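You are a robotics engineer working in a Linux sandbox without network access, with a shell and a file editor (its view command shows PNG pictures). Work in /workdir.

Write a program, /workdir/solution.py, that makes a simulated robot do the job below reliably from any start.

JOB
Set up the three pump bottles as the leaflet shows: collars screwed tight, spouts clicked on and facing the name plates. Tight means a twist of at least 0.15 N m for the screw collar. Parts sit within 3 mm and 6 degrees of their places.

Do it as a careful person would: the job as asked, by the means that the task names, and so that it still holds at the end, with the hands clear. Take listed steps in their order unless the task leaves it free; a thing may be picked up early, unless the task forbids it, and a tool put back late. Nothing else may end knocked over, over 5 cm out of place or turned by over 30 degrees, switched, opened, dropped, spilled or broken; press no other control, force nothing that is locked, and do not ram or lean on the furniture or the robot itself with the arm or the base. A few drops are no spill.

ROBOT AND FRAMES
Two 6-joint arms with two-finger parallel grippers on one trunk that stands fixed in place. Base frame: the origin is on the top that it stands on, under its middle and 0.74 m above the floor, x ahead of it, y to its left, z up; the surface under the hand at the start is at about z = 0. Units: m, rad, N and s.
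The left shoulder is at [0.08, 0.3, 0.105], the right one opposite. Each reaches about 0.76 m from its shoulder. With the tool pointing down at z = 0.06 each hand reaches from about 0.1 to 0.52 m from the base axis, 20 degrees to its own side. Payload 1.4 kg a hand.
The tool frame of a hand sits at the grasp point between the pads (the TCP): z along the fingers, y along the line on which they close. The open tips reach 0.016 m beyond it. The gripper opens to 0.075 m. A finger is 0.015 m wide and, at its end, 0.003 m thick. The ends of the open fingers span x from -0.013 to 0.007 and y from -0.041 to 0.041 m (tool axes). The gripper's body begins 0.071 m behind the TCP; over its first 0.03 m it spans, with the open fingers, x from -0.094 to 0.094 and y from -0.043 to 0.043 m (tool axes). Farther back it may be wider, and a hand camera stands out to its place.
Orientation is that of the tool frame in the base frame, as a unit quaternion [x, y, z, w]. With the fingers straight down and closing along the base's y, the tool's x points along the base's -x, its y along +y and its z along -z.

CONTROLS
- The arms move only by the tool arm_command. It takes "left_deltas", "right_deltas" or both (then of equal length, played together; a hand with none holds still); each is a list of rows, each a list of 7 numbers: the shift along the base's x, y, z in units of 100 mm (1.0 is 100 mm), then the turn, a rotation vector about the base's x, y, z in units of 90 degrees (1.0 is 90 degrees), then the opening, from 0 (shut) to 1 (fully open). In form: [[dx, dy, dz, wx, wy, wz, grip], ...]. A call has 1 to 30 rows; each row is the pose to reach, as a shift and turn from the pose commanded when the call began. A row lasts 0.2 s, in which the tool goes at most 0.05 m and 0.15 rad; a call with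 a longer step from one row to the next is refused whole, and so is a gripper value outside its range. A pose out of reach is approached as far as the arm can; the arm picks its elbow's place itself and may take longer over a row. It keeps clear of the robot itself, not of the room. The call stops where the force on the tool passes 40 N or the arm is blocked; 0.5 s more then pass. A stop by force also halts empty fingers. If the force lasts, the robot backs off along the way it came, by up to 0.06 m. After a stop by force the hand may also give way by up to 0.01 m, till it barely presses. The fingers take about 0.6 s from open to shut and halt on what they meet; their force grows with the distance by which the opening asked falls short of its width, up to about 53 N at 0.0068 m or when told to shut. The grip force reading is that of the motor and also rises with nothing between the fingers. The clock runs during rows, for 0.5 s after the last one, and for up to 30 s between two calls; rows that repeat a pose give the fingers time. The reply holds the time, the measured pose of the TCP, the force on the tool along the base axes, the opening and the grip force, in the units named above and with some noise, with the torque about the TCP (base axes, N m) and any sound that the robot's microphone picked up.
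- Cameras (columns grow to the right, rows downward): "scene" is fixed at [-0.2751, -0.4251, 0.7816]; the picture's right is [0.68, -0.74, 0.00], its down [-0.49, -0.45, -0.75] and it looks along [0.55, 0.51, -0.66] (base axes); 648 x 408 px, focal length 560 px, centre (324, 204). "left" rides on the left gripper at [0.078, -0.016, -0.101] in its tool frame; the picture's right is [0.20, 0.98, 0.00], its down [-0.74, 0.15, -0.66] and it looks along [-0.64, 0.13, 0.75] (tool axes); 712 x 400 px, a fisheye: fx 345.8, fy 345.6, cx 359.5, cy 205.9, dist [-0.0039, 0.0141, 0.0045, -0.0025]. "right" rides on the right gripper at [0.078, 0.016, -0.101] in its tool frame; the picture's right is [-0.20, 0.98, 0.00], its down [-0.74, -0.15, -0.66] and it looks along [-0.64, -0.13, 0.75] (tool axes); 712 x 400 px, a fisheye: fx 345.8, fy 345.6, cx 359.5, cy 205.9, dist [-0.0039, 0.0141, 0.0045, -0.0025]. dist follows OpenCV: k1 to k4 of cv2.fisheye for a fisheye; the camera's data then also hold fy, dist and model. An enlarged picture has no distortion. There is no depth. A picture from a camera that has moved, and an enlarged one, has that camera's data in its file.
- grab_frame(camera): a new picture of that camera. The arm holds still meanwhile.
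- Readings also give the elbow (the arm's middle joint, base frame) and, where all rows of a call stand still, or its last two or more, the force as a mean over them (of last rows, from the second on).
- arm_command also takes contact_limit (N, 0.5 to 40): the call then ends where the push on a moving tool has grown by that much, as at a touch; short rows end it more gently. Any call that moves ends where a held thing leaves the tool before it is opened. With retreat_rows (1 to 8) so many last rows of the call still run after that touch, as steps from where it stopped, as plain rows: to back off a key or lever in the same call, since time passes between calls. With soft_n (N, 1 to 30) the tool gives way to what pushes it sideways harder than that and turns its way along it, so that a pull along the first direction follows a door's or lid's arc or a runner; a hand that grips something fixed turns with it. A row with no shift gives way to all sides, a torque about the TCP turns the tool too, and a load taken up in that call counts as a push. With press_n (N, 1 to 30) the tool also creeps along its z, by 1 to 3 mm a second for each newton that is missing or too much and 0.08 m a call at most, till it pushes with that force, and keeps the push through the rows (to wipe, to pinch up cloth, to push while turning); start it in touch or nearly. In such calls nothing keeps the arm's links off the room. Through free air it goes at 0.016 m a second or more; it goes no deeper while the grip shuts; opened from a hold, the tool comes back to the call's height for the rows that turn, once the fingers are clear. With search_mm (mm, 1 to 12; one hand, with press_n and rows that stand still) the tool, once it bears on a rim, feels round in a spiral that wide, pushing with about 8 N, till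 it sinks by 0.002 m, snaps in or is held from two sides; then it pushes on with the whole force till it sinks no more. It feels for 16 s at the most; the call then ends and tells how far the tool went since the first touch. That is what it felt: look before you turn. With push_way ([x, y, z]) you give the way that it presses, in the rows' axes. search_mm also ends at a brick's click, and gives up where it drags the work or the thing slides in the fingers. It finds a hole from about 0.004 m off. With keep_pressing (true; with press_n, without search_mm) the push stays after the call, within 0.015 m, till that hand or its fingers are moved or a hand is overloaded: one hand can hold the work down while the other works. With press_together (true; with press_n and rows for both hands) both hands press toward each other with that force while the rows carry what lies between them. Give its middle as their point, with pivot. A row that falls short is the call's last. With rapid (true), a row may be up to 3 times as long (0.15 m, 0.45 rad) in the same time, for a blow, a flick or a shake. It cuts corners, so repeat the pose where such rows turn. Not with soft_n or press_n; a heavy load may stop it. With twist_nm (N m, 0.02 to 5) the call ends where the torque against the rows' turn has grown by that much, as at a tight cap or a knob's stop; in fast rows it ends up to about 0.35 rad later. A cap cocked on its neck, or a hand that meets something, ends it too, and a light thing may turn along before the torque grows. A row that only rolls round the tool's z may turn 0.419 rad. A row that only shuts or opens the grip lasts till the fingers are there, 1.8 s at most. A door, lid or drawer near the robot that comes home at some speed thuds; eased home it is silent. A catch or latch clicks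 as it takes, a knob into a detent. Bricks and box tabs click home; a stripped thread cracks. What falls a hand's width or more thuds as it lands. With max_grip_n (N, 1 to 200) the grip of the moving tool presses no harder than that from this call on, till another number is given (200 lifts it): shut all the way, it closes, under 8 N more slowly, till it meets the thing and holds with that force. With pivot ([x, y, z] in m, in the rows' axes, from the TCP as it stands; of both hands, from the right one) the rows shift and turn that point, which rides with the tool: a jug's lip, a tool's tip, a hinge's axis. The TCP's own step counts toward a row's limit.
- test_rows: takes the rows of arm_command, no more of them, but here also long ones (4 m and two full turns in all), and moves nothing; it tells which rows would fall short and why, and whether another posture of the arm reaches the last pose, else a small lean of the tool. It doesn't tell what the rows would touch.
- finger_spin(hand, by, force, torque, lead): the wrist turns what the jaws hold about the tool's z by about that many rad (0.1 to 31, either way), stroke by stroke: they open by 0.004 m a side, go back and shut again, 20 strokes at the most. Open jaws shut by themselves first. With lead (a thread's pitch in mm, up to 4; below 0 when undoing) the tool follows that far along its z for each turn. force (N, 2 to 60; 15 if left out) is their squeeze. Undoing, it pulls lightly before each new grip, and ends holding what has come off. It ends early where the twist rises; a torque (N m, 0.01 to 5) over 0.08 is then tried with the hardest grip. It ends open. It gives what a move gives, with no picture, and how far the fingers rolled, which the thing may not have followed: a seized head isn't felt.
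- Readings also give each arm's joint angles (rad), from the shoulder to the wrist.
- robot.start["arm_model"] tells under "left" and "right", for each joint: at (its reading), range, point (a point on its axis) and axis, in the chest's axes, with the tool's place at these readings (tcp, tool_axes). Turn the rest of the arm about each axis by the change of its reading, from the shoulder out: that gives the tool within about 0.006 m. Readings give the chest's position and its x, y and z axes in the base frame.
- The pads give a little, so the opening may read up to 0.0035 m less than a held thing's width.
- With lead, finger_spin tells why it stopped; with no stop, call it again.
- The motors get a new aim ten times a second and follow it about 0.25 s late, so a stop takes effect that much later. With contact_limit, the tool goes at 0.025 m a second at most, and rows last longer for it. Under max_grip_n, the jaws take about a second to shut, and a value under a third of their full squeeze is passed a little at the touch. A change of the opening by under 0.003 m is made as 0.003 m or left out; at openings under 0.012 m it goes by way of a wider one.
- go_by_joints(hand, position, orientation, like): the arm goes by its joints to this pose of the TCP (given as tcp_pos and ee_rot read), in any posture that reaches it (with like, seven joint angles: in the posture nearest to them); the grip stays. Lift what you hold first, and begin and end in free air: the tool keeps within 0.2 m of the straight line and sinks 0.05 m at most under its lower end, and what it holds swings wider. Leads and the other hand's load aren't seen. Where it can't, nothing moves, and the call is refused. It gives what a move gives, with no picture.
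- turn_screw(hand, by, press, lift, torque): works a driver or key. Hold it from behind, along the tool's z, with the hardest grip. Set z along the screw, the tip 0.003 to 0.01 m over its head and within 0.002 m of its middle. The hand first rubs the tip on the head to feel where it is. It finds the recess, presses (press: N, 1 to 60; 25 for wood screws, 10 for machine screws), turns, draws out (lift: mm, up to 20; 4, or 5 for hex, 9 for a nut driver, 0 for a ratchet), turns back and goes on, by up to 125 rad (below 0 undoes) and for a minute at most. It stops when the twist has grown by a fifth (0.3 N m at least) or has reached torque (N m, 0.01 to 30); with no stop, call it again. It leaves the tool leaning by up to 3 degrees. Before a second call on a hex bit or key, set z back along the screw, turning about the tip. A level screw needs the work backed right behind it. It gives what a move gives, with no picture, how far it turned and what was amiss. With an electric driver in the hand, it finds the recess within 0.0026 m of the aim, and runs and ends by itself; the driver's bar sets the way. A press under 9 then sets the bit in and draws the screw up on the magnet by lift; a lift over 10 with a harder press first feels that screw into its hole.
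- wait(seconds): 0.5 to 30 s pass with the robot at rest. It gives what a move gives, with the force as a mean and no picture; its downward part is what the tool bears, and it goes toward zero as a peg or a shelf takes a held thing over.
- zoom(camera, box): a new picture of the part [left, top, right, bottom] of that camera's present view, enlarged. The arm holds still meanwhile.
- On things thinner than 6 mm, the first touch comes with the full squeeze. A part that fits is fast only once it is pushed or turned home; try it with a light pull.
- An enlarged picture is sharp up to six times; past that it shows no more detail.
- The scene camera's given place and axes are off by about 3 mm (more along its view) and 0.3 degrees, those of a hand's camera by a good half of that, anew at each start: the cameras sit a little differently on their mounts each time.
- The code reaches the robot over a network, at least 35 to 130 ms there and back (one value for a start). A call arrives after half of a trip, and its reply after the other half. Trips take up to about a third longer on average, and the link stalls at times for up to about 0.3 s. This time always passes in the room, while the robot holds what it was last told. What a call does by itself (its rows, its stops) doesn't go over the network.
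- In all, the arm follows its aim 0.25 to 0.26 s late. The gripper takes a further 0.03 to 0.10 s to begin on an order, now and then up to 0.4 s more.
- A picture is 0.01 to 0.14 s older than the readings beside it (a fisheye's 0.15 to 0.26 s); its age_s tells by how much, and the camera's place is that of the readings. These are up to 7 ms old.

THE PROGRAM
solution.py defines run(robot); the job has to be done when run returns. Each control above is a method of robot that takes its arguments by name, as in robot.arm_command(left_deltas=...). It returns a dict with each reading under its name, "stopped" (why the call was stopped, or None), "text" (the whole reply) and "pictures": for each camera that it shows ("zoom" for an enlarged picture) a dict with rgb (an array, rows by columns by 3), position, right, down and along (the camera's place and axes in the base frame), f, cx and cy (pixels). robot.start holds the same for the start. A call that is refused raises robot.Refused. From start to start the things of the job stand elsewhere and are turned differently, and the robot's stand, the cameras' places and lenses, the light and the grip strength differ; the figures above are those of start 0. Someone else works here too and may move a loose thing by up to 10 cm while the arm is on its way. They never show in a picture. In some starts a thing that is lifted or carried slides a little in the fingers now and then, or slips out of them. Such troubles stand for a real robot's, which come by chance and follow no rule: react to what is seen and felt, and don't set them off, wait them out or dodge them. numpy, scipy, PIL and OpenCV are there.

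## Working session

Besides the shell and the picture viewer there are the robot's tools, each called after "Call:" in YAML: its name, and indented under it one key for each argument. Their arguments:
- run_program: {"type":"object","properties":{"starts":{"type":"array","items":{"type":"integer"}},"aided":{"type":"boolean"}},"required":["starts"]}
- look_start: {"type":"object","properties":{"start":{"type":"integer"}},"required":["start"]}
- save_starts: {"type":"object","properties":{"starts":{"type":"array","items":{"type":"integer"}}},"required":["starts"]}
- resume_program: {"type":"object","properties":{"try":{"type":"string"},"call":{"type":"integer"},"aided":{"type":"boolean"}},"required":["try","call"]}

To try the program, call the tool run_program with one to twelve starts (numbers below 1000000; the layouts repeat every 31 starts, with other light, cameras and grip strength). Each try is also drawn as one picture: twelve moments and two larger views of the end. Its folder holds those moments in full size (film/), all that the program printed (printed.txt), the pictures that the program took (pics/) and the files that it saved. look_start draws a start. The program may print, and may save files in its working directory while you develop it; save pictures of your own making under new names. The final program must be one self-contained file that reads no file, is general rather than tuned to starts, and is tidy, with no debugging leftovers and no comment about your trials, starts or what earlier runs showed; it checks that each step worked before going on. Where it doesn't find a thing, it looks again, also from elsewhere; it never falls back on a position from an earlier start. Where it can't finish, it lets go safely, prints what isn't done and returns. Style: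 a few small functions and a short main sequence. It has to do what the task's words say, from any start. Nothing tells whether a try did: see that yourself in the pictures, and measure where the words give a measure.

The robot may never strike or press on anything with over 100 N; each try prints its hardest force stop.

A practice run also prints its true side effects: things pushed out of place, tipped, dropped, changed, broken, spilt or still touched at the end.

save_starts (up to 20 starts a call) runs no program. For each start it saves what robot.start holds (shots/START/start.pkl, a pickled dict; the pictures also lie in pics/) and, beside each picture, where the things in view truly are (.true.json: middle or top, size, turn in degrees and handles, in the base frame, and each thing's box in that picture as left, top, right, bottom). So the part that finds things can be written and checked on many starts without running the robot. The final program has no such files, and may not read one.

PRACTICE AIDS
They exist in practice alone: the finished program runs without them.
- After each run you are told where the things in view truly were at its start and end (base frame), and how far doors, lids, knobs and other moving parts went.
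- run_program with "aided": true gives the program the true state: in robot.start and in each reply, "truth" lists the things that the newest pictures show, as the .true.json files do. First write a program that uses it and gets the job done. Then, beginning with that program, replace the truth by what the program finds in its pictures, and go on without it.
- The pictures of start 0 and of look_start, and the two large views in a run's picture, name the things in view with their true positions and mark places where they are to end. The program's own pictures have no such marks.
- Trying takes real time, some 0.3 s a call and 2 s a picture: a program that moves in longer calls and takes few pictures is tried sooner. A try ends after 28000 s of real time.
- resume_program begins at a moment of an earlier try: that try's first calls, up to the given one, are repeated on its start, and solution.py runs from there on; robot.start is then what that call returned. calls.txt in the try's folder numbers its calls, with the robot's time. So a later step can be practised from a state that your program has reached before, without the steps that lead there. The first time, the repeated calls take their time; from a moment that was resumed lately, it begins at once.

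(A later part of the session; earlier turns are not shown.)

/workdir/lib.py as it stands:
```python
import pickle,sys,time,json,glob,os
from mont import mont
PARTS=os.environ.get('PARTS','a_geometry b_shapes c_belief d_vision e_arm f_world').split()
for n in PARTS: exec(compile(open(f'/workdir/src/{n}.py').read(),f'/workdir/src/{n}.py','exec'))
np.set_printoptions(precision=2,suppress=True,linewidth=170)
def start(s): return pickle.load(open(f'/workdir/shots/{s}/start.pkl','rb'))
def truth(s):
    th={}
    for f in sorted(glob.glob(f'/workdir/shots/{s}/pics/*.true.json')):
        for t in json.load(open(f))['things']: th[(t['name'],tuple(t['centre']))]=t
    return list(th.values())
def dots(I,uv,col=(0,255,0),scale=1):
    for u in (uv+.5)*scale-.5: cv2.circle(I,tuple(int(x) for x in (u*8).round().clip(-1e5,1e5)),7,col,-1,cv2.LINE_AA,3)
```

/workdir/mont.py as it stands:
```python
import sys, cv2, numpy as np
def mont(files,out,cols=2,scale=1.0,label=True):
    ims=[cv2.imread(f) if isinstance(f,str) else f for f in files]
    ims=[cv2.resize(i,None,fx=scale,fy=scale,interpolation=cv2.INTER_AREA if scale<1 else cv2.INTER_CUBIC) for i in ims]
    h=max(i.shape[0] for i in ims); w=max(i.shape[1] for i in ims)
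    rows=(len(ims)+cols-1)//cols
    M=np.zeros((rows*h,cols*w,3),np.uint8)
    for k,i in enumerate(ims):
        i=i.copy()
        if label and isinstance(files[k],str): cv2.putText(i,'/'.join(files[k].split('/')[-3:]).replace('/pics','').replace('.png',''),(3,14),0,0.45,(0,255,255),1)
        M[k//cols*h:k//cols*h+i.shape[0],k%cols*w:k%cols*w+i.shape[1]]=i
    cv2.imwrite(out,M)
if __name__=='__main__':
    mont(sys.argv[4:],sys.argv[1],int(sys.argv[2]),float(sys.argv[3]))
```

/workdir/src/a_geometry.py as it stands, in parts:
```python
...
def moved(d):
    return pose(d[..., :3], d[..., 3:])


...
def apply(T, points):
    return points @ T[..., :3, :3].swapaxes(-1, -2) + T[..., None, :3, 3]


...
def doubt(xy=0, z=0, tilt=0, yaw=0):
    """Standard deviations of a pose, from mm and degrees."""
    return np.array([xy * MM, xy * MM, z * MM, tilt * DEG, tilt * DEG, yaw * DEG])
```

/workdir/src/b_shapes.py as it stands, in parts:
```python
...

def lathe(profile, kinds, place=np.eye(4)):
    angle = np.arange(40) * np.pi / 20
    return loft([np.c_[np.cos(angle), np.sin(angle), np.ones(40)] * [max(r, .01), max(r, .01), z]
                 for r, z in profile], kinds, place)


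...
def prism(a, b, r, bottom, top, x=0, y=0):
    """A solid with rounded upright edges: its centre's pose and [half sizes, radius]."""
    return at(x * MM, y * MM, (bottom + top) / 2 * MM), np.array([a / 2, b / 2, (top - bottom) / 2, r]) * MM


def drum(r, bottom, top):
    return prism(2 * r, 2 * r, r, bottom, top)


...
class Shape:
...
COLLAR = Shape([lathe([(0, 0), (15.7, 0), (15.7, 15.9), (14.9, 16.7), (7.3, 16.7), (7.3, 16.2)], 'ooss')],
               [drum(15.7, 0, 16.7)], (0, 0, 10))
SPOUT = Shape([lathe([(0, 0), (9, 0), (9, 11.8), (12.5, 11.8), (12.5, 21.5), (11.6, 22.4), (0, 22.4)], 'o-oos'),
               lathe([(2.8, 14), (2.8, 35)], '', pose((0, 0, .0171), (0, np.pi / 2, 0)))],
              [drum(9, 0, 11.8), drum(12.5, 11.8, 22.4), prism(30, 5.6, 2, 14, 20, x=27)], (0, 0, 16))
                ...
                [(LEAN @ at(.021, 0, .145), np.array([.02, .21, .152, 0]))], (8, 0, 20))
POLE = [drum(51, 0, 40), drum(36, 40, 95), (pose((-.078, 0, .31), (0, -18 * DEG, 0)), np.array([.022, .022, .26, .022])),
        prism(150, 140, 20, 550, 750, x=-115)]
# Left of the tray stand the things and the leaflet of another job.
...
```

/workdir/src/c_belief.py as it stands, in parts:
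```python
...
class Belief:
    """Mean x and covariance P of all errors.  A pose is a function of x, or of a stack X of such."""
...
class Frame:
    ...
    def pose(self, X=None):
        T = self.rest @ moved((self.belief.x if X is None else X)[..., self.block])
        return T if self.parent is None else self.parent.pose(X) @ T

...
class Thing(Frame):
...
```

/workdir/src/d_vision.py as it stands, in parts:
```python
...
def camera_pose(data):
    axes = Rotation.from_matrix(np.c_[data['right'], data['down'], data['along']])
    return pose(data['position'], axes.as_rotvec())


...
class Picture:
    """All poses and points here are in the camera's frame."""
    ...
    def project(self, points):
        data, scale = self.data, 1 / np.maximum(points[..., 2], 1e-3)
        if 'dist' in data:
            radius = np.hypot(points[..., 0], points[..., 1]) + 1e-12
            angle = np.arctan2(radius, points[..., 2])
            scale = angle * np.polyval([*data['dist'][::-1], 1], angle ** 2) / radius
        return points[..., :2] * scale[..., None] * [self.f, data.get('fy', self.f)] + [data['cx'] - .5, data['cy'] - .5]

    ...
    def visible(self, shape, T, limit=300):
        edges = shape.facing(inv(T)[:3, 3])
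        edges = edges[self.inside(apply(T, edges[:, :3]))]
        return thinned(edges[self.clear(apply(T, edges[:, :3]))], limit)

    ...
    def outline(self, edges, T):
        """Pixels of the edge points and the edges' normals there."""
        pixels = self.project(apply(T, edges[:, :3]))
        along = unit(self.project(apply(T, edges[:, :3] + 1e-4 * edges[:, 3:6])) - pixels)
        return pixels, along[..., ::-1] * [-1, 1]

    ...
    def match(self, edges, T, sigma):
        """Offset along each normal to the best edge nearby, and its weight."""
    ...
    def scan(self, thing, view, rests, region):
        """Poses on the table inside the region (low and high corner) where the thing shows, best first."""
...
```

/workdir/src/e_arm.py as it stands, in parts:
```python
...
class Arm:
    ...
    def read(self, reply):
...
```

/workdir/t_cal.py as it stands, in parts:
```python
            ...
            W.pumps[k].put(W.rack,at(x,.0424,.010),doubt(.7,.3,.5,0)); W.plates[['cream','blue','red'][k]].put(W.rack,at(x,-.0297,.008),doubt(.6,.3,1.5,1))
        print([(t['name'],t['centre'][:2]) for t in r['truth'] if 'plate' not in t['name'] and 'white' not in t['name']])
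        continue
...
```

View /tmp/m.png

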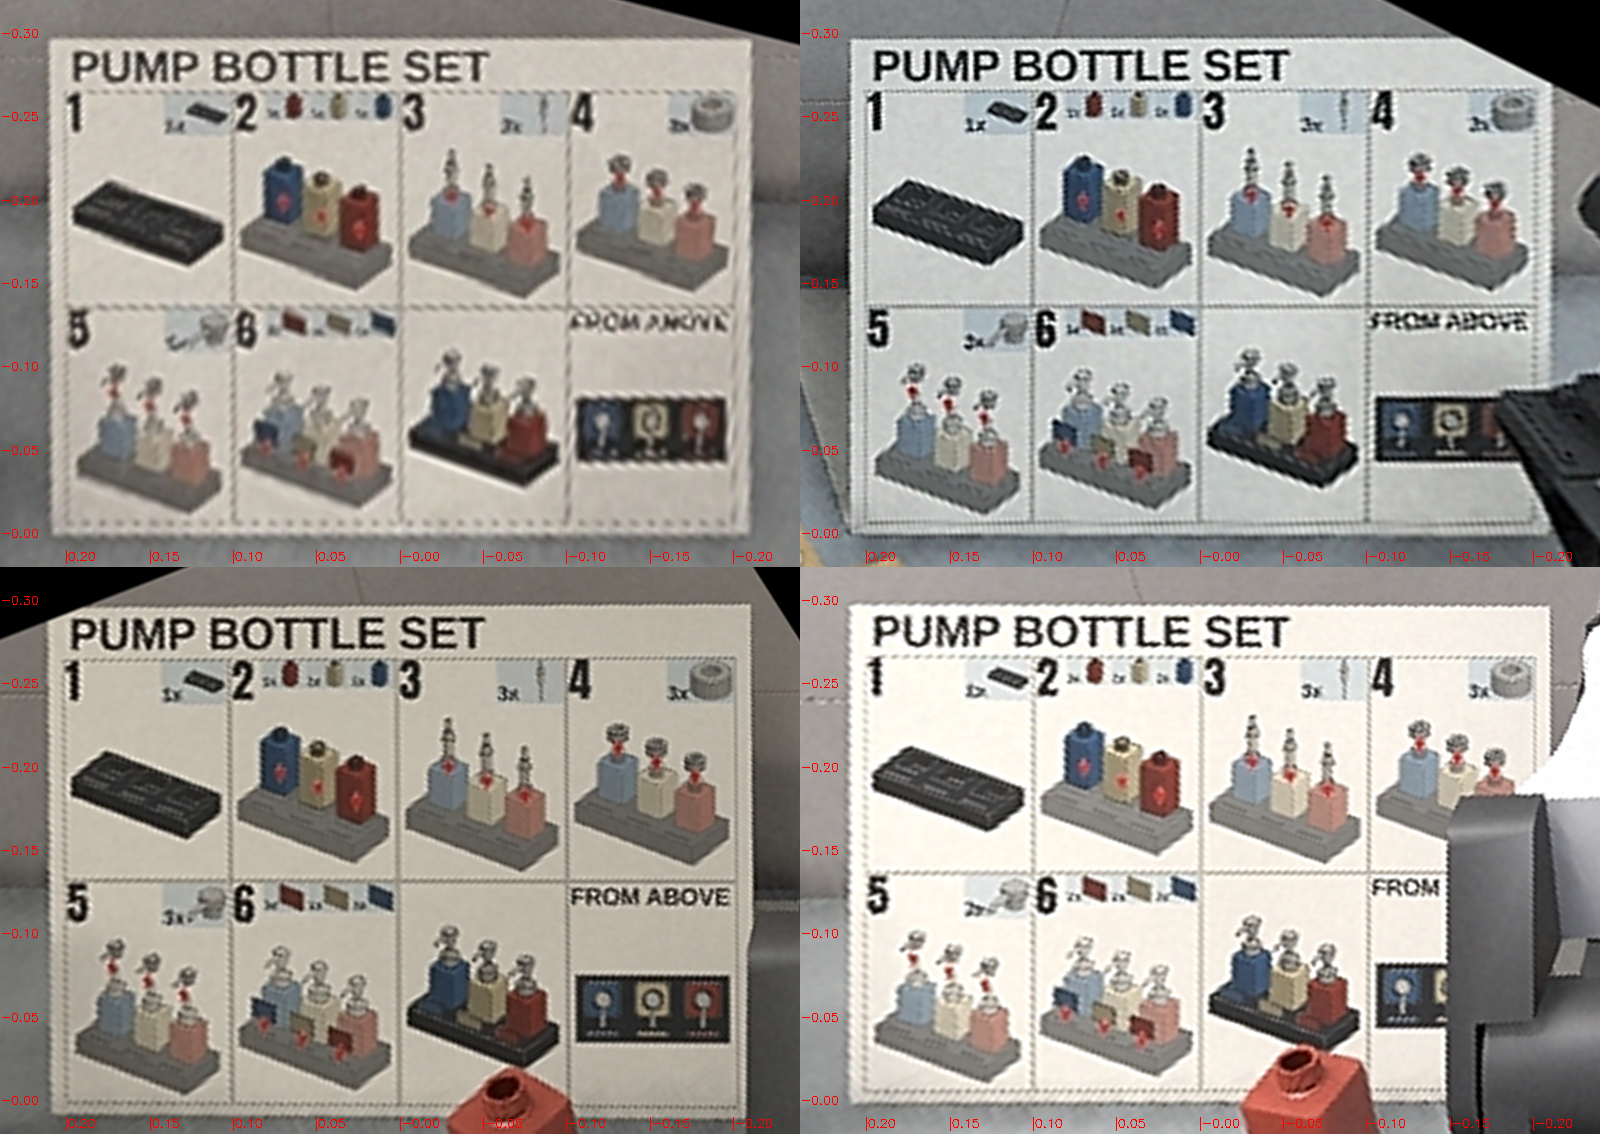

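```bash
cd /workdir; sed -i "/^tr=rb.start/d; s/for t in r\['truth'\] if/for t in truth(int(run.split('start')[1])) if/" t_cal.py; python3 t_cal.py 004_start7
```

```text
tray [(np.float64(1.0), array([340., -38.])), (np.float64(0.64), array([340.,  37.])), (np.float64(0.56), array([ 340., -113.]))]
rack [(np.float64(0.93), array([359., 171.])), (np.float64(0.65), array([281., 167.])), (np.float64(0.63), array([402., 173.]))]
leaflet [(np.float64(0.92), array([530., -64.])), (np.float64(0.59), array([533.,  40.])), (np.float64(0.54), array([ 527., -168.]))]
blue bottle [(np.float64(0.6), array([555., -92.])), (np.float64(0.53), array([559.,  12.]))] 0.2626821994781494
cream bottle [(np.float64(0.98), array([ 290., -330.])), (np.float64(0.93), array([450., -22.])), (np.float64(0.67), array([ 543., -240.])), (np.float64(0.57), array([543.,  66.])), (np.float64(0.55), array([ 542., -206.])), (np.float64(0.53), array([428., 112.])), (np.float64(0.53), array([297., 128.])), (np.float64(0.53), array([553.,  87.]))] 0.6292173862457275
red bottle [(np.float64(0.67), array([ 555., -138.])), (np.float64(0.57), array([ 265., -309.])), (np.float64(0.56), array([540., -32.]))] 0.3505573272705078
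spout [(np.float64(0.86), array([ 347., -223.])), (np.float64(0.76), array([480., 123.])), (np.float64(0.69), array([538., -55.])), (np.float64(0.61), array([283.,  89.])), (np.float64(0.59), array([ 32., 253.])), (np.float64(0.58), array([507.,  10.]))] 2.9664382934570312
collar [(np.float64(0.54), array([532.,  49.]))] 1.7624845504760742
[('blue square bottle', [0.175, -0.174]), ('cream square bottle', [0.451, -0.023]), ('red square bottle', [0.289, -0.33]), ('screw collar', [0.131, -0.015]), ('pump spout', [0.158, 0.184]), ('screw collar', [0.127, 0.062]), ('pump spout', [0.235, -0.08]), ('screw collar', [0.487, 0.118]), ('pump spout', [0.352, -0.238]), ('medium hair roller', [0.363, 0.311])]
8 left pic [-7.5   9.94  4.57 -3.97  1.58  1.76] fi89 fi99 tr96 ra96 bl43 re33 pu64 pu91 pu91 co50 sp60 sp62 bl81 cr77 re81 1.3s
11 left pic [ 0.96  0.35  1.57  0.42  0.44 -0.02] fi84 fi91 tr99 bl30 cr83 re18 co75 sp71 sp63 sp2 0.8s
14 left pic [ 0.35 -1.27 -0.75 -0.03 -0.05  0.2 ] fi88 fi96 tr97 ra94 bl37 re24 pu94 pu94 co75 sp44 sp36 bl83 cr75 re79 0.6s
17 left pic [ 1.8   0.12  1.3  -0.08 -0.1   0.2 ] fi88 fi96 tr97 ra87 bl8 cr69 re19 pu76 pu93 co72 sp65 sp50 bl77 cr68 re85 0.8s
20 left pic [-0.47  0.81  0.56 -0.19 -0.27  0.22] fi90 fi83 tr98 ra89 bl41 cr98 re15 pu92 pu68 co72 sp67 sp32 bl74 cr81 0.5s
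23 left pic [-1.61 -0.16  0.08 -0.07 -0.21  0.11] fi88 fi97 tr96 ra96 bl11 cr83 pu82 co67 sp70 sp42 sp10 bl96 cr91 re87 0.6s
26 left pic [ 0.37 -0.36 -0.34  0.01 -0.04  0.17] fi90 fi99 tr98 ra84 bl42 re25 pu30 co15 sp44 sp32 bl85 cr74 re66 0.6s
27 left zoom [ 0.23 -0.1   0.11 -0.03 -0.01  0.04] fi99 fi100 tr98 ra96 co15 sp38 bl96 cr83 re85 0.3s
31 left pic [ 0.02  0.08 -0.25  0.01 -0.   -0.  ] fi89 fi98 tr97 ra88 bl31 re29 pu19 co21 sp48 sp30 bl83 cr74 re64 0.5s
36 left pic [-0.67 -0.27  0.04  0.01 -0.04 -0.07] fi89 fi98 tr98 ra88 bl29 re27 pu20 co24 sp58 sp24 bl85 cr74 re70 0.5s
43 left pic [-0.07  0.96  0.22 -0.15 -0.    0.09] fi89 fi98 tr100 ra95 bl34 cr98 re17 pu94 pu95 co67 sp45 sp22 bl94 cr85 re79 0.5s
46 left pic [ 0.42  0.01  0.81  0.08  0.06 -0.09] fi90 fi95 tr88 ra100 bl35 re20 pu93 co63 sp51 sp48 sp8 re95 0.4s
49 left pic [-0.25  0.61  0.28 -0.04 -0.    0.1 ] fi88 fi98 tr98 ra94 bl48 cr95 re35 pu98 pu98 pu89 co73 sp68 sp27 sp17 bl92 cr81 re72 0.6s
52 left pic [ 0.62  0.04  0.08 -0.15  0.    0.09] fi89 fi98 tr94 ra92 cr86 re48 pu94 pu94 pu68 co73 sp73 sp49 sp10 bl98 cr87 re68 0.6s
55 left pic [ 0.1  -0.25  0.19  0.07  0.02 -0.03] fi89 fi98 tr96 ra94 bl25 re20 pu70 pu53 pu87 co73 sp37 sp30 bl94 cr85 re72 0.5s
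58 left pic [ 0.42  0.43  0.27 -0.03 -0.07  0.05] fi90 fi96 tr98 ra95 cr98 pu75 co63 sp75 sp52 sp0 bl74 cr83 re80 0.5s
61 left pic [-0.62 -0.52 -0.01  0.05 -0.08  0.08] fi88 fi97 tr94 ra91 bl6 re36 pu94 pu96 pu95 sp32 sp24 bl96 cr77 re81 0.5s
62 left zoom [-0.03 -0.28 -0.12 -0.05  0.09 -0.03] fi99 fi74 tr95 ra76 sp14 bl96 cr87 re98 0.3s
66 left pic [ 0.21  0.81 -0.21 -0.02 -0.05 -0.08] fi89 fi98 tr96 ra94 bl2 re30 pu95 pu97 pu97 sp35 sp19 bl100 cr77 re77 0.5s
71 left pic [-0.13 -0.09 -0.07 -0.   -0.04  0.02] fi89 fi96 tr97 ra92 bl2 re18 pu95 pu97 pu86 sp26 sp26 bl98 cr79 re83 0.5s
78 left pic [ 0.49 -0.28  0.25  0.01  0.04  0.12] fi84 fi97 tr98 ra86 re17 pu55 co70 sp74 sp52 sp0 cr70 re92 0.4s
82 left pic [ 0.34 -0.12 -0.35 -0.17  0.3   0.13] fi88 fi96 tr100 ra100 bl28 cr89 re11 sp81 sp60 cr85 0.3s
85 left pic [ 0.03  0.32 -0.27 -0.08 -0.04  0.1 ] fi87 fi94 tr99 ra90 bl31 cr97 pu92 pu89 co77 sp72 sp62 sp32 bl70 cr87 0.6s
88 left pic [ 0.22 -0.01  0.03 -0.04 -0.08  0.02] fi89 fi98 tr95 ra100 cr69 re53 pu87 pu96 co73 sp65 sp52 sp6 bl94 re92 0.5s
91 left pic [ 0.08  0.43 -0.14 -0.02 -0.05 -0.09] fi89 fi96 tr94 bl37 cr94 re19 co67 sp73 sp21 0.4s
94 left pic [-0.42 -0.29  0.56  0.09 -0.02 -0.04] fi88 fi97 tr95 ra100 bl30 cr86 co57 sp70 sp49 sp16 re100 0.4s
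97 left pic [ 0.03 -0.14 -0.22 -0.08  0.01 -0.03] fi87 fi99 tr93 ra95 bl40 re19 pu0 pu66 sp52 sp22 bl77 cr70 re66 0.5s
98 left zoom [ 0.32 -0.17  0.11  0.01 -0.04 -0.01] fi96 fi99 tr91 ra98 sp41 bl91 cr96 re83 0.3s
102 left pic [-0.04 -0.08  0.16  0.01  0.03 -0.01] fi88 fi99 tr93 ra94 bl44 re21 pu32 pu60 sp65 sp10 bl83 cr77 re72 0.5s
107 left pic [-0.21 -0.08 -0.36  0.02 -0.05 -0.02] fi89 fi97 tr91 ra94 bl46 re20 pu30 pu62 sp52 sp15 bl85 cr77 re66 0.5s
114 left pic [-0.43  0.04  0.3   0.1  -0.07 -0.09] fi81 fi98 tr96 ra100 bl17 cr89 re22 co67 sp72 sp45 sp2 bl94 re97 0.5s
120 right pic [ 3.65 -9.58  0.23  3.66  2.45 -0.97] fi96 fi89 tr99 ra92 cr100 re26 pu97 co69 sp76 sp41 cr83 re87 0.9s
123 right pic [ 1.07  1.32  0.9  -0.28 -0.16 -0.24] fi60 fi87 tr93 ra90 pu91 pu23 co47 sp41 bl94 cr89 re58 0.6s
126 right pic [-0.19 -0.23  0.96 -0.08 -0.   -0.32] fi92 fi87 tr93 ra99 bl61 cr100 re13 pu98 pu97 co63 sp70 sp46 sp32 bl94 re96 0.6s
129 right pic [-0.21 -0.85  0.57  0.13 -0.09  0.17] fi93 fi86 tr97 ra98 bl29 cr97 re15 pu92 pu89 pu97 co83 sp72 sp29 bl83 cr85 re95 0.7s
132 right pic [-0.64 -0.25  0.15  0.18 -0.16 -0.18] fi13 fi62 tr91 ra97 pu66 pu41 co42 sp27 bl100 cr83 re87 0.5s
135 right pic [-0.24  0.5   0.85 -0.07 -0.11 -0.06] fi91 fi89 tr99 ra94 bl24 pu63 pu89 pu92 co61 sp25 sp25 bl85 cr47 re74 0.6s
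138 right pic [-0.03 -0.03  0.1  -0.09 -0.01 -0.12] fi94 fi86 tr98 bl67 cr86 re18 co77 sp83 0.5s
139 right zoom [ 0.47 -0.24  0.36 -0.03  0.    0.  ] fi99 fi99 tr93 bl41 re17 sp87 0.2s
143 right pic [-0.03 -0.27 -0.29  0.   -0.04  0.05] fi92 fi88 tr97 bl33 cr87 re17 co60 sp88 0.3s
148 right pic [-0.36  0.34 -0.21 -0.16 -0.04  0.01] fi95 fi88 tr96 bl33 cr84 re22 co70 sp84 0.3s
155 right pic [-0.46 -0.26  0.23 -0.07  0.03 -0.01] fi100 fi90 tr86 ra78 bl29 re16 pu32 pu27 pu17 sp41 bl83 cr89 re66 0.5s
158 right pic [ 0.51 -0.24 -0.33  0.09  0.18  0.13] fi94 fi89 tr97 ra95 bl41 cr95 pu99 pu97 pu90 co59 sp72 sp72 sp59 bl85 cr89 re70 0.5s
161 right pic [-0.11 -0.02 -0.11 -0.04 -0.   -0.  ] fi97 fi90 tr98 ra92 bl31 re31 pu97 pu66 pu11 co66 sp68 sp53 sp34 bl83 cr91 re75 0.5s
164 right pic [ 0.37  0.15  0.01 -0.01 -0.1   0.19] fi40 fi82 tr98 ra89 bl18 re18 pu17 co25 sp39 sp33 bl50 cr88 re85 0.4s
167 right pic [-0.12  0.03 -0.19  0.03 -0.   -0.1 ] fi29 fi90 tr93 ra98 pu96 pu67 pu84 co53 sp34 bl94 cr96 re75 0.4s
170 right pic [-0.41 -0.39 -0.33  0.14 -0.   -0.02] fi96 fi87 tr99 ra93 bl13 re18 pu94 co67 sp83 sp48 sp28 bl80 cr92 re77 0.5s
173 right pic [ 0.03 -0.01  0.17 -0.02  0.05  0.08] fi52 fi84 tr99 ra96 bl28 re39 pu92 pu74 pu51 co41 sp0 sp29 bl83 cr92 0.4s
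174 right zoom [ 0.22 -0.08  0.28  0.03 -0.05 -0.  ] fi18 fi97 tr100 ra95 sp0 bl100 cr98 0.3s
178 right pic [-0.15  0.23 -0.02  0.02  0.01 -0.05] fi79 fi86 tr99 ra97 bl21 re68 pu94 pu78 pu55 co41 sp34 sp34 bl89 cr91 0.5s
183 right pic [-0.31  0.13  0.08  0.    0.01 -0.  ] fi71 fi85 tr99 ra94 bl24 re43 pu92 pu79 pu48 co47 sp50 sp29 bl87 cr83 0.5s
190 right pic [-0.09  0.31  0.22  0.01 -0.01  0.03] fi99 fi85 tr97 ra93 bl40 cr100 re19 pu89 co63 sp69 sp59 sp10 bl73 re91 0.5s
193 right pic [ 0.03 -0.03 -0.27 -0.02 -0.06 -0.03] fi100 fi88 tr99 ra93 bl26 re26 pu92 pu90 pu81 co18 sp34 sp47 bl77 cr81 re85 0.6s
196 right pic [-0.16  0.06 -0.12 -0.03  0.03 -0.04] fi96 fi90 tr99 ra94 bl34 re29 pu94 pu92 sp47 sp39 bl79 cr91 re92 0.5s
199 right pic [-0.3  -0.15  0.02  0.03 -0.08 -0.02] fi100 fi90 tr88 ra91 bl27 re26 pu77 pu91 pu93 co19 sp40 sp23 bl81 cr89 re81 0.6s
202 right pic [-0.38 -0.1   0.36  0.03 -0.14 -0.02] fi19 fi84 tr94 ra93 bl6 pu39 pu47 co49 sp34 sp40 bl94 cr92 0.5s
205 right pic [ 0.03 -0.82  0.66 -0.21 -0.16 -0.02] fi46 fi88 tr88 ra95 bl5 pu87 pu60 co68 sp33 sp29 bl85 cr83 re69 0.5s
208 right pic [-0.74  0.52  0.25 -0.09 -0.06 -0.03] fi75 fi87 tr97 ra92 bl28 re24 pu82 pu87 co39 sp30 sp21 bl92 re75 0.5s
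209 right zoom [ 0.04  0.02  0.23  0.   -0.01  0.01] fi19 fi97 tr97 ra96 bl15 re0 co37 sp19 sp7 bl94 re94 0.7s
213 right pic [ 0.01 -0.11  0.08  0.02 -0.01 -0.01] fi92 fi90 tr98 ra90 bl24 re21 pu87 pu83 co32 sp26 sp35 bl92 re72 0.5s
218 right pic [ 0.36  0.37  0.09 -0.08  0.07 -0.01] fi91 fi90 tr98 ra89 bl25 re23 pu88 pu84 co37 sp23 sp30 bl92 re74 0.4s
225 right pic [ 0.06  0.14 -0.1  -0.03  0.06 -0.02] fi84 fi90 tr99 ra90 bl25 re23 pu90 pu86 pu80 co72 sp46 bl68 cr94 re83 0.5s
tray [336.04 -40.27   0.13  -0.02   0.02  -0.04]
rack [356.01 168.07   0.06   0.01  -0.05   2.62]
leaflet [527.06 -66.64   0.01  -0.     0.01   0.3 ]
blue bottle [547.21 -93.78   0.01  -0.    -0.01  38.12]
cream bottle [ 284.96 -332.32   -0.13   -0.13   -0.07    4.18]
red bottle [ 550.38 -140.29   -0.      0.02   -0.01    2.68]
pump [292.76 208.07  10.26   0.12  -0.41   2.62]
pump [354.68 211.04  10.12   0.17  -0.33   2.62]
pump [416.6  213.84  10.17   0.16  -0.31   2.62]
collar [537.64  64.8   -0.02  -0.01  -0.02  -0.18]
spout [ 342.48 -226.03    0.07   -0.01    0.02  -68.16]
spout [473.37 118.72  -0.12   0.04   0.03 112.  ]
spout [534.79 -56.71   0.01   0.     0.    70.19]
blue name plate [357.24 138.39   7.75  -0.4    0.38   2.15]
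cream name plate [296.22 135.51   7.91  -0.22  -1.61   2.32]
red name plate [418.69 141.1    7.59  -0.31   1.7    2.3 ]
[[ 0.47 -0.15 -0.33  4.73 -0.69 -1.99]
 [ 0.   -0.31 -0.11 -0.54  0.02 -0.02]
 [-0.2  -0.06 -0.05 -0.07 -0.09 -0.11]
 [18.55 -0.86 -5.15 -0.21 -0.64  0.5 ]
 [-1.11  0.6   0.89 -0.03 -0.09  0.19]] [-0.34  1.06  0.41  0.29 -0.13 -0.14]
[[-0.27  0.08 -0.66  3.77  2.34 -0.28]
 [ 0.   -0.11 -0.06 -0.46 -0.22  0.01]
 [-0.23 -0.04  0.02 -0.02 -0.17 -0.05]
 [ 4.41  0.8  -4.29 -0.09 -0.39  0.98]
 [-0.82  0.16  1.08  0.13 -0.09  0.  ]] [-0.77  0.64  1.39 -0.    0.27 -0.  ]
```

View /tmp/m.png

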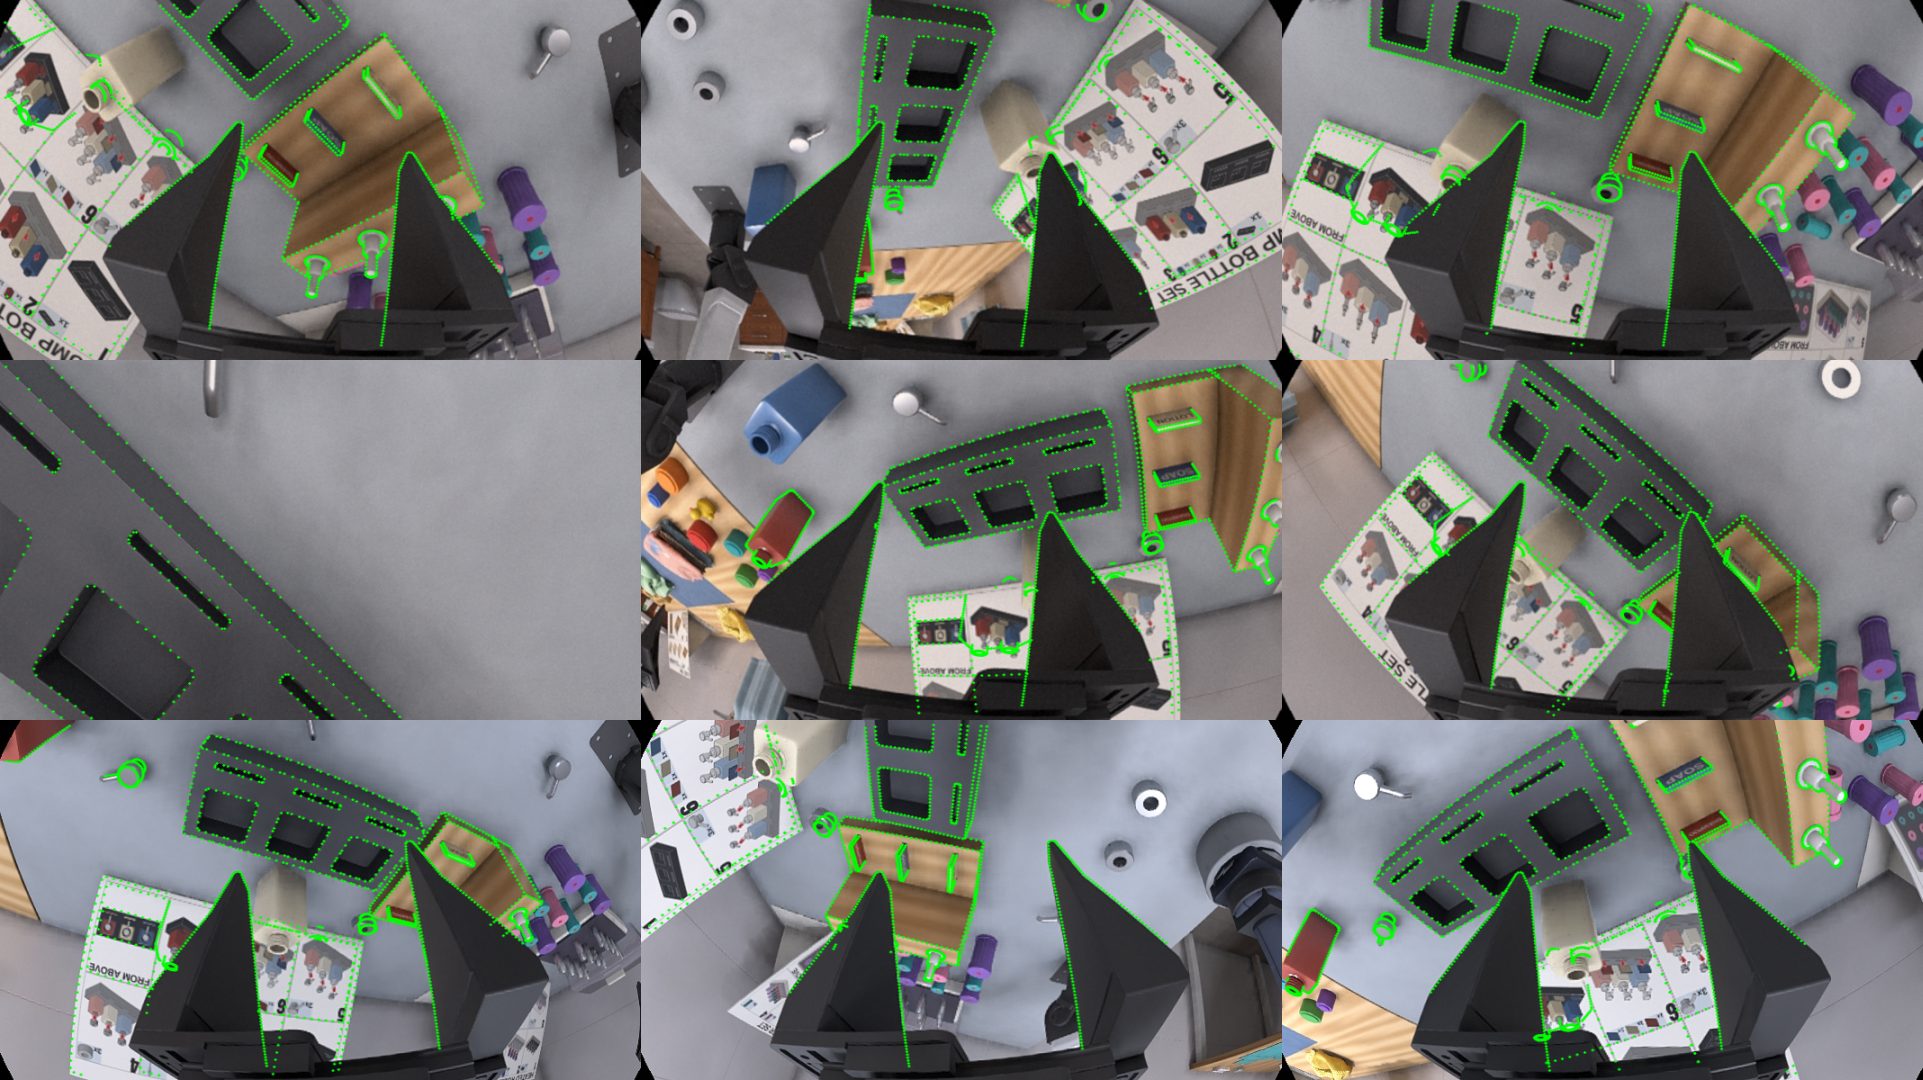

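```bash
cd /workdir; python3 - <<'E'
s=open('src/b_shapes.py').read()
s=s.replace("""np.array([.022, .022, .26, .022])),
        prism(150, 140, 20, 550, 750, x=-115)]""","np.array([.02, .02, .26, .02]))]")
open('src/b_shapes.py','w').write(s)
E
cat > t_zoom.py <<'E'
from lib import *
out=[]
for run in ('003_start1','003_start7'):
  L=pickle.load(open(f'runs/{run}/log.pkl','rb')); s=int(run.split('start')[1]); B=Belief()
  for e in L:
    r=e['r'] if isinstance(e,dict) and 'r' in e else e
    if not isinstance(r,dict): r=[x for x in e if isinstance(x,dict) and 'pictures' in x][0]
    if 'zoom' not in r.get('pictures',{}): continue
    d=r['pictures']['zoom']; p=Picture(d); V=inv(camera_pose(d))
    for t in truth(s):
        P=apply(V,np.array([t['centre']]))
        if t['name'] in('screw collar','pump spout') and norm(p.project(P)[0]-p.size/2)<70:
            c=np.array(t['centre'][:2]); res=[]
            for sh,yaws in ((COLLAR,np.zeros(1)),(SPOUT,np.arange(0,360,6))):
                cand=p.scan(Thing(B,'x',sh,None),V,at(yaw=yaws*DEG),(c-.03,c+.03))
                T=cand[0][1]; f=p.fit(sh,V@T,np.diag(doubt(3,1,.3,4)**2)); res.append((f[2],sh,T@moved(f[3]),cand[0][0]))
            print(s,t['name'],[(round(r[0],2),round(float(r[3]),2)) for r in res])
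            a,sh,T,_=res[t['name']=='pump spout']; u=p.project(P)[0].astype(int); k=2.5
            I=cv2.resize(d['rgb'][...,::-1].copy(),None,fx=k,fy=k,interpolation=cv2.INTER_CUBIC); E=p.visible(sh,V@T); o,w=p.match(E,V@T,1.2)
            uv=p.outline(E,V@T)[0]; dots(I,uv[w>.25],scale=k); dots(I,uv[w<=.25],(0,0,255),scale=k)
            u=(u*k).astype(int); out.append(I[u[1]-230:u[1]+230,u[0]-240:u[0]+240])
mont(out,'/tmp/m.png',4,1)
E
python3 t_zoom.py
```

```text
1 screw collar [(np.float64(0.89), 0.32), (np.float64(0.46), 0.26)]
1 pump spout [(np.float64(0.3), 0.18), (np.float64(0.94), 0.45)]
1 screw collar [(np.float64(0.91), 0.48), (np.float64(0.36), 0.26)]
1 pump spout [(np.float64(0.16), 0.09), (np.float64(0.14), 0.13)]
1 screw collar [(np.float64(0.29), 0.09), (np.float64(0.42), 0.21)]
1 pump spout [(np.float64(0.26), 0.13), (np.float64(0.92), 0.36)]
7 screw collar [(np.float64(0.83), 0.48), (np.float64(0.3), 0.23)]
7 pump spout [(np.float64(0.37), 0.2), (np.float64(0.84), 0.31)]
7 screw collar [(np.float64(0.87), 0.46), (np.float64(0.3), 0.21)]
7 pump spout [(np.float64(0.36), 0.19), (np.float64(0.78), 0.45)]
7 screw collar [(np.float64(0.81), 0.33), (np.float64(0.41), 0.2)]
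7 pump spout [(np.float64(0.36), 0.13), (np.float64(0.83), 0.34)]
```

View /tmp/m.png

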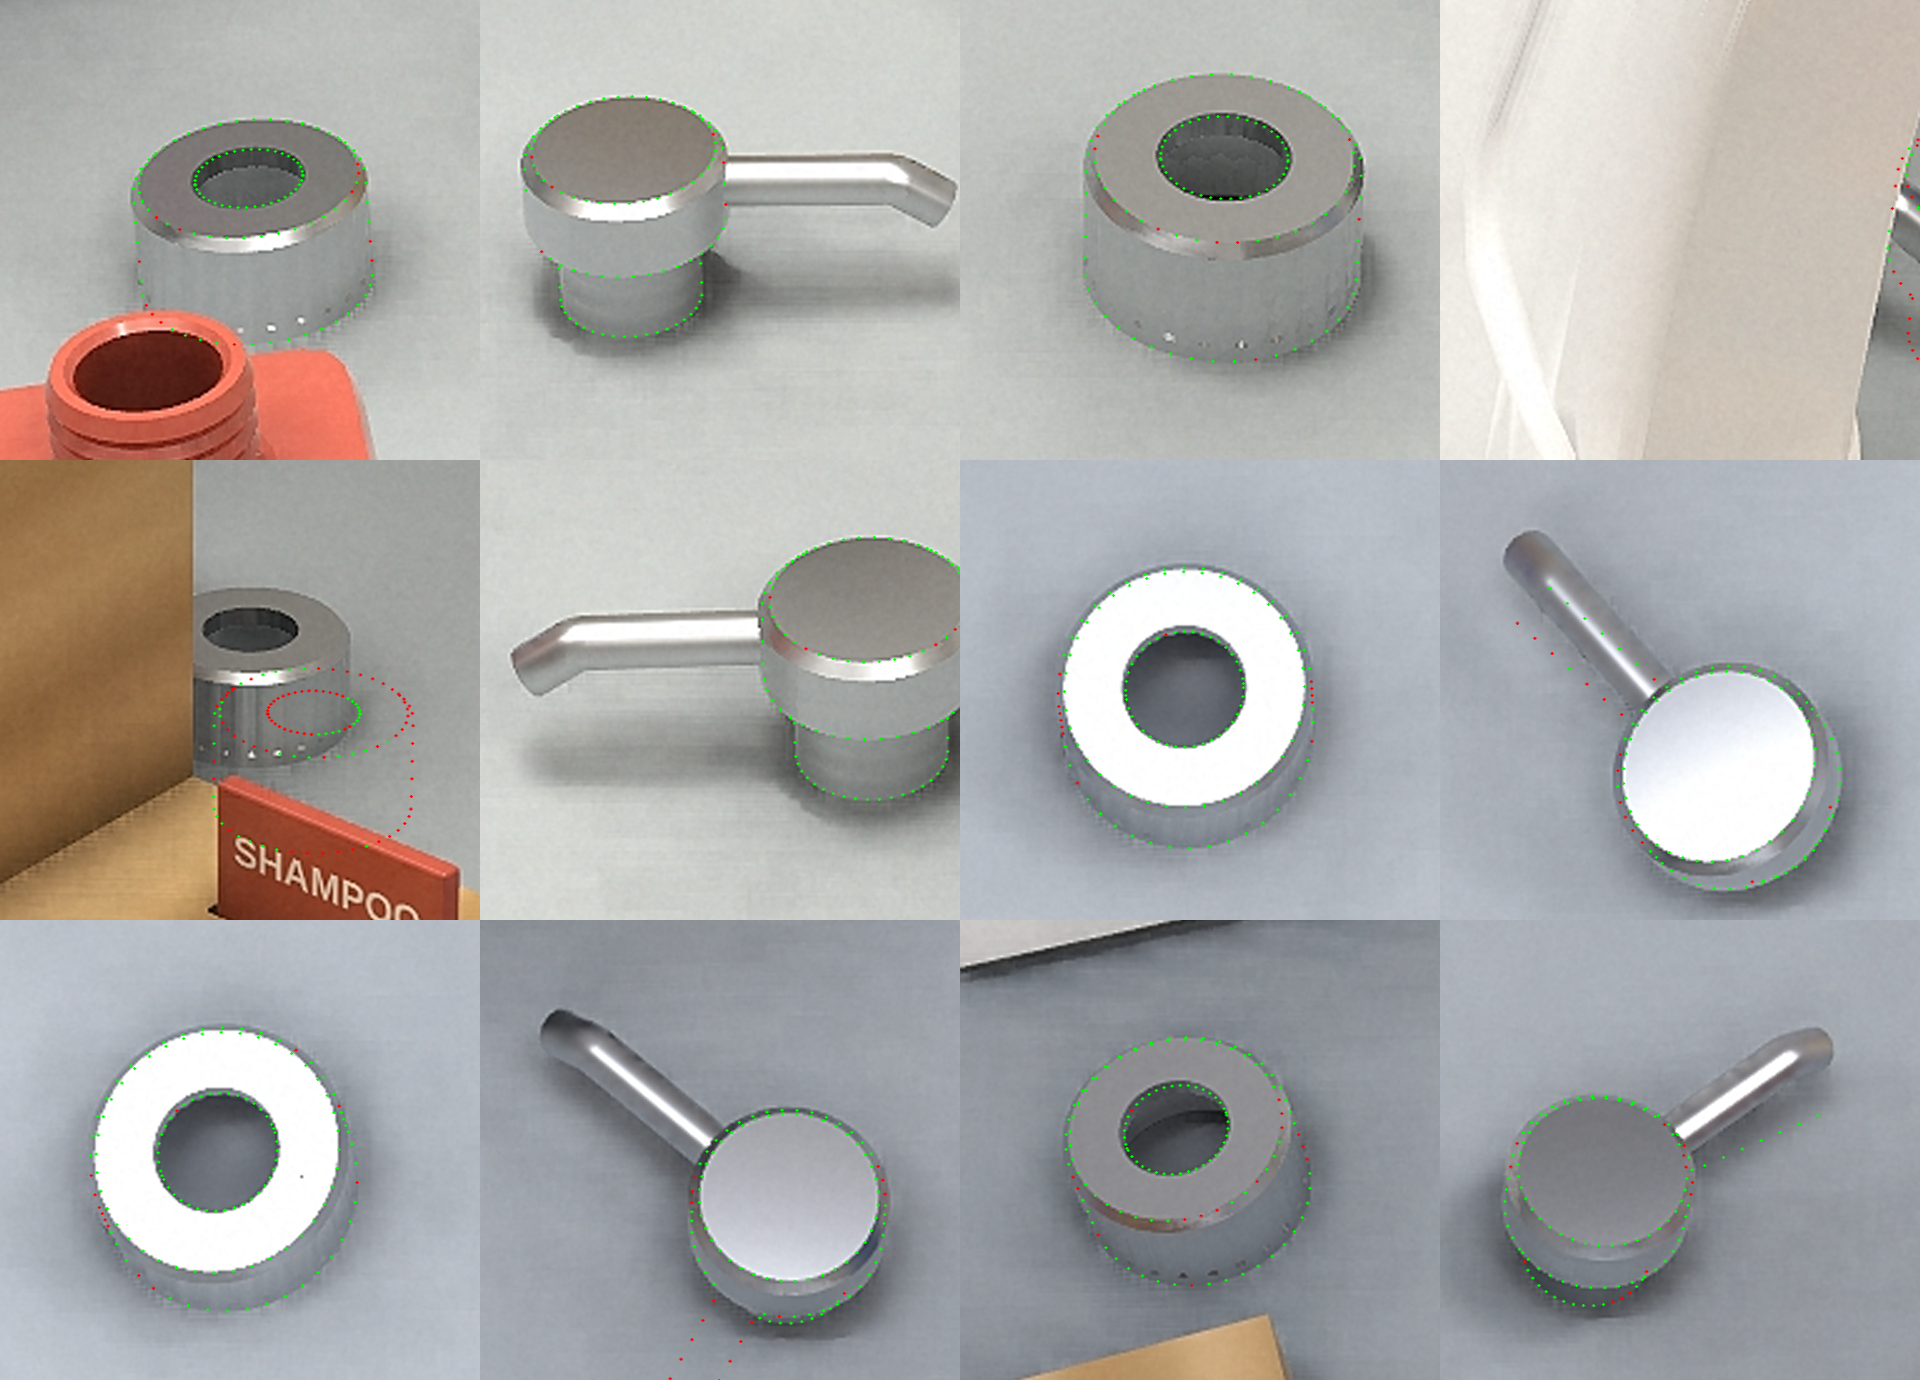

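```bash
cd /workdir; python3 - <<'E'
s=open('src/b_shapes.py').read()
i=s.index('SPOUT ='); j=s.index('PLATE =')
s=s[:i]+'''NOZZLE = pose((0, 0, .0171), (0, 90 * DEG, 0))
SPOUT = Shape([lathe([(0, 0), (9, 0), (9, 11.8), (12.5, 11.8), (12.5, 21.5), (11.6, 22.4), (0, 22.4)], 'o-oos'),
               lathe([(3.1, 13.5), (3.1, 33)], '', NOZZLE, 1),
               lathe([(3, 1), (2.9, 8), (0, 8)], 'o', pose((.034, 0, .0171), (0, 125 * DEG, 0)), 1)],
              [drum(9, 0, 11.8), drum(12.5, 11.8, 22.4), (NOZZLE @ at(z=.025), np.array([3.1, 3.1, 13, 3.1]) * MM)],
              (0, 0, 16))
'''+s[j:]
s=s.replace("def lathe(profile, kinds, place=np.eye(4)):","def lathe(profile, kinds, place=np.eye(4), step=3):").replace("for r, z in profile], kinds, place)","for r, z in profile], kinds, place, step)")
open('src/b_shapes.py','w').write(s)
E
sed -i "s/u\[1\]-230:u\[1\]+230,u\[0\]-240:u\[0\]+240\])/u[1]-230:u[1]+230,u[0]-290:u[0]+290]) if t['name']=='pump spout' else 0; print((heading(T)\/DEG-t['yaw']+270)%360-180)/" t_zoom.py; sed -i "s/m.png',4/m.png',3/" t_zoom.py; python3 t_zoom.py
```

```text
1 screw collar [(np.float64(0.89), 0.32), (np.float64(0.35), 0.21)]
1.2233699326316128
1 pump spout [(np.float64(0.3), 0.18), (np.float64(0.95), 0.37)]
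2.0251081878316484
1 screw collar [(np.float64(0.91), 0.48), (np.float64(0.22), 0.16)]
173.59633222198886
1 pump spout [(np.float64(0.16), 0.09), (np.float64(0.19), 0.15)]
-120.91878077155707
1 screw collar [(np.float64(0.29), 0.09), (np.float64(0.33), 0.17)]
-134.95646381269745
1 pump spout [(np.float64(0.26), 0.13), (np.float64(0.94), 0.3)]
0.11484349786132952
7 screw collar [(np.float64(0.83), 0.48), (np.float64(0.21), 0.15)]
-12.942725382702406
7 pump spout [(np.float64(0.37), 0.2), (np.float64(0.88), 0.24)]
0.21143369422486558
7 screw collar [(np.float64(0.87), 0.46), (np.float64(0.2), 0.14)]
174.83493447876958
7 pump spout [(np.float64(0.36), 0.19), (np.float64(0.93), 0.39)]
-0.708364540571381
7 screw collar [(np.float64(0.81), 0.33), (np.float64(0.38), 0.23)]
164.9797405774858
7 pump spout [(np.float64(0.36), 0.13), (np.float64(0.66), 0.28)]
-10.625795004455284
```

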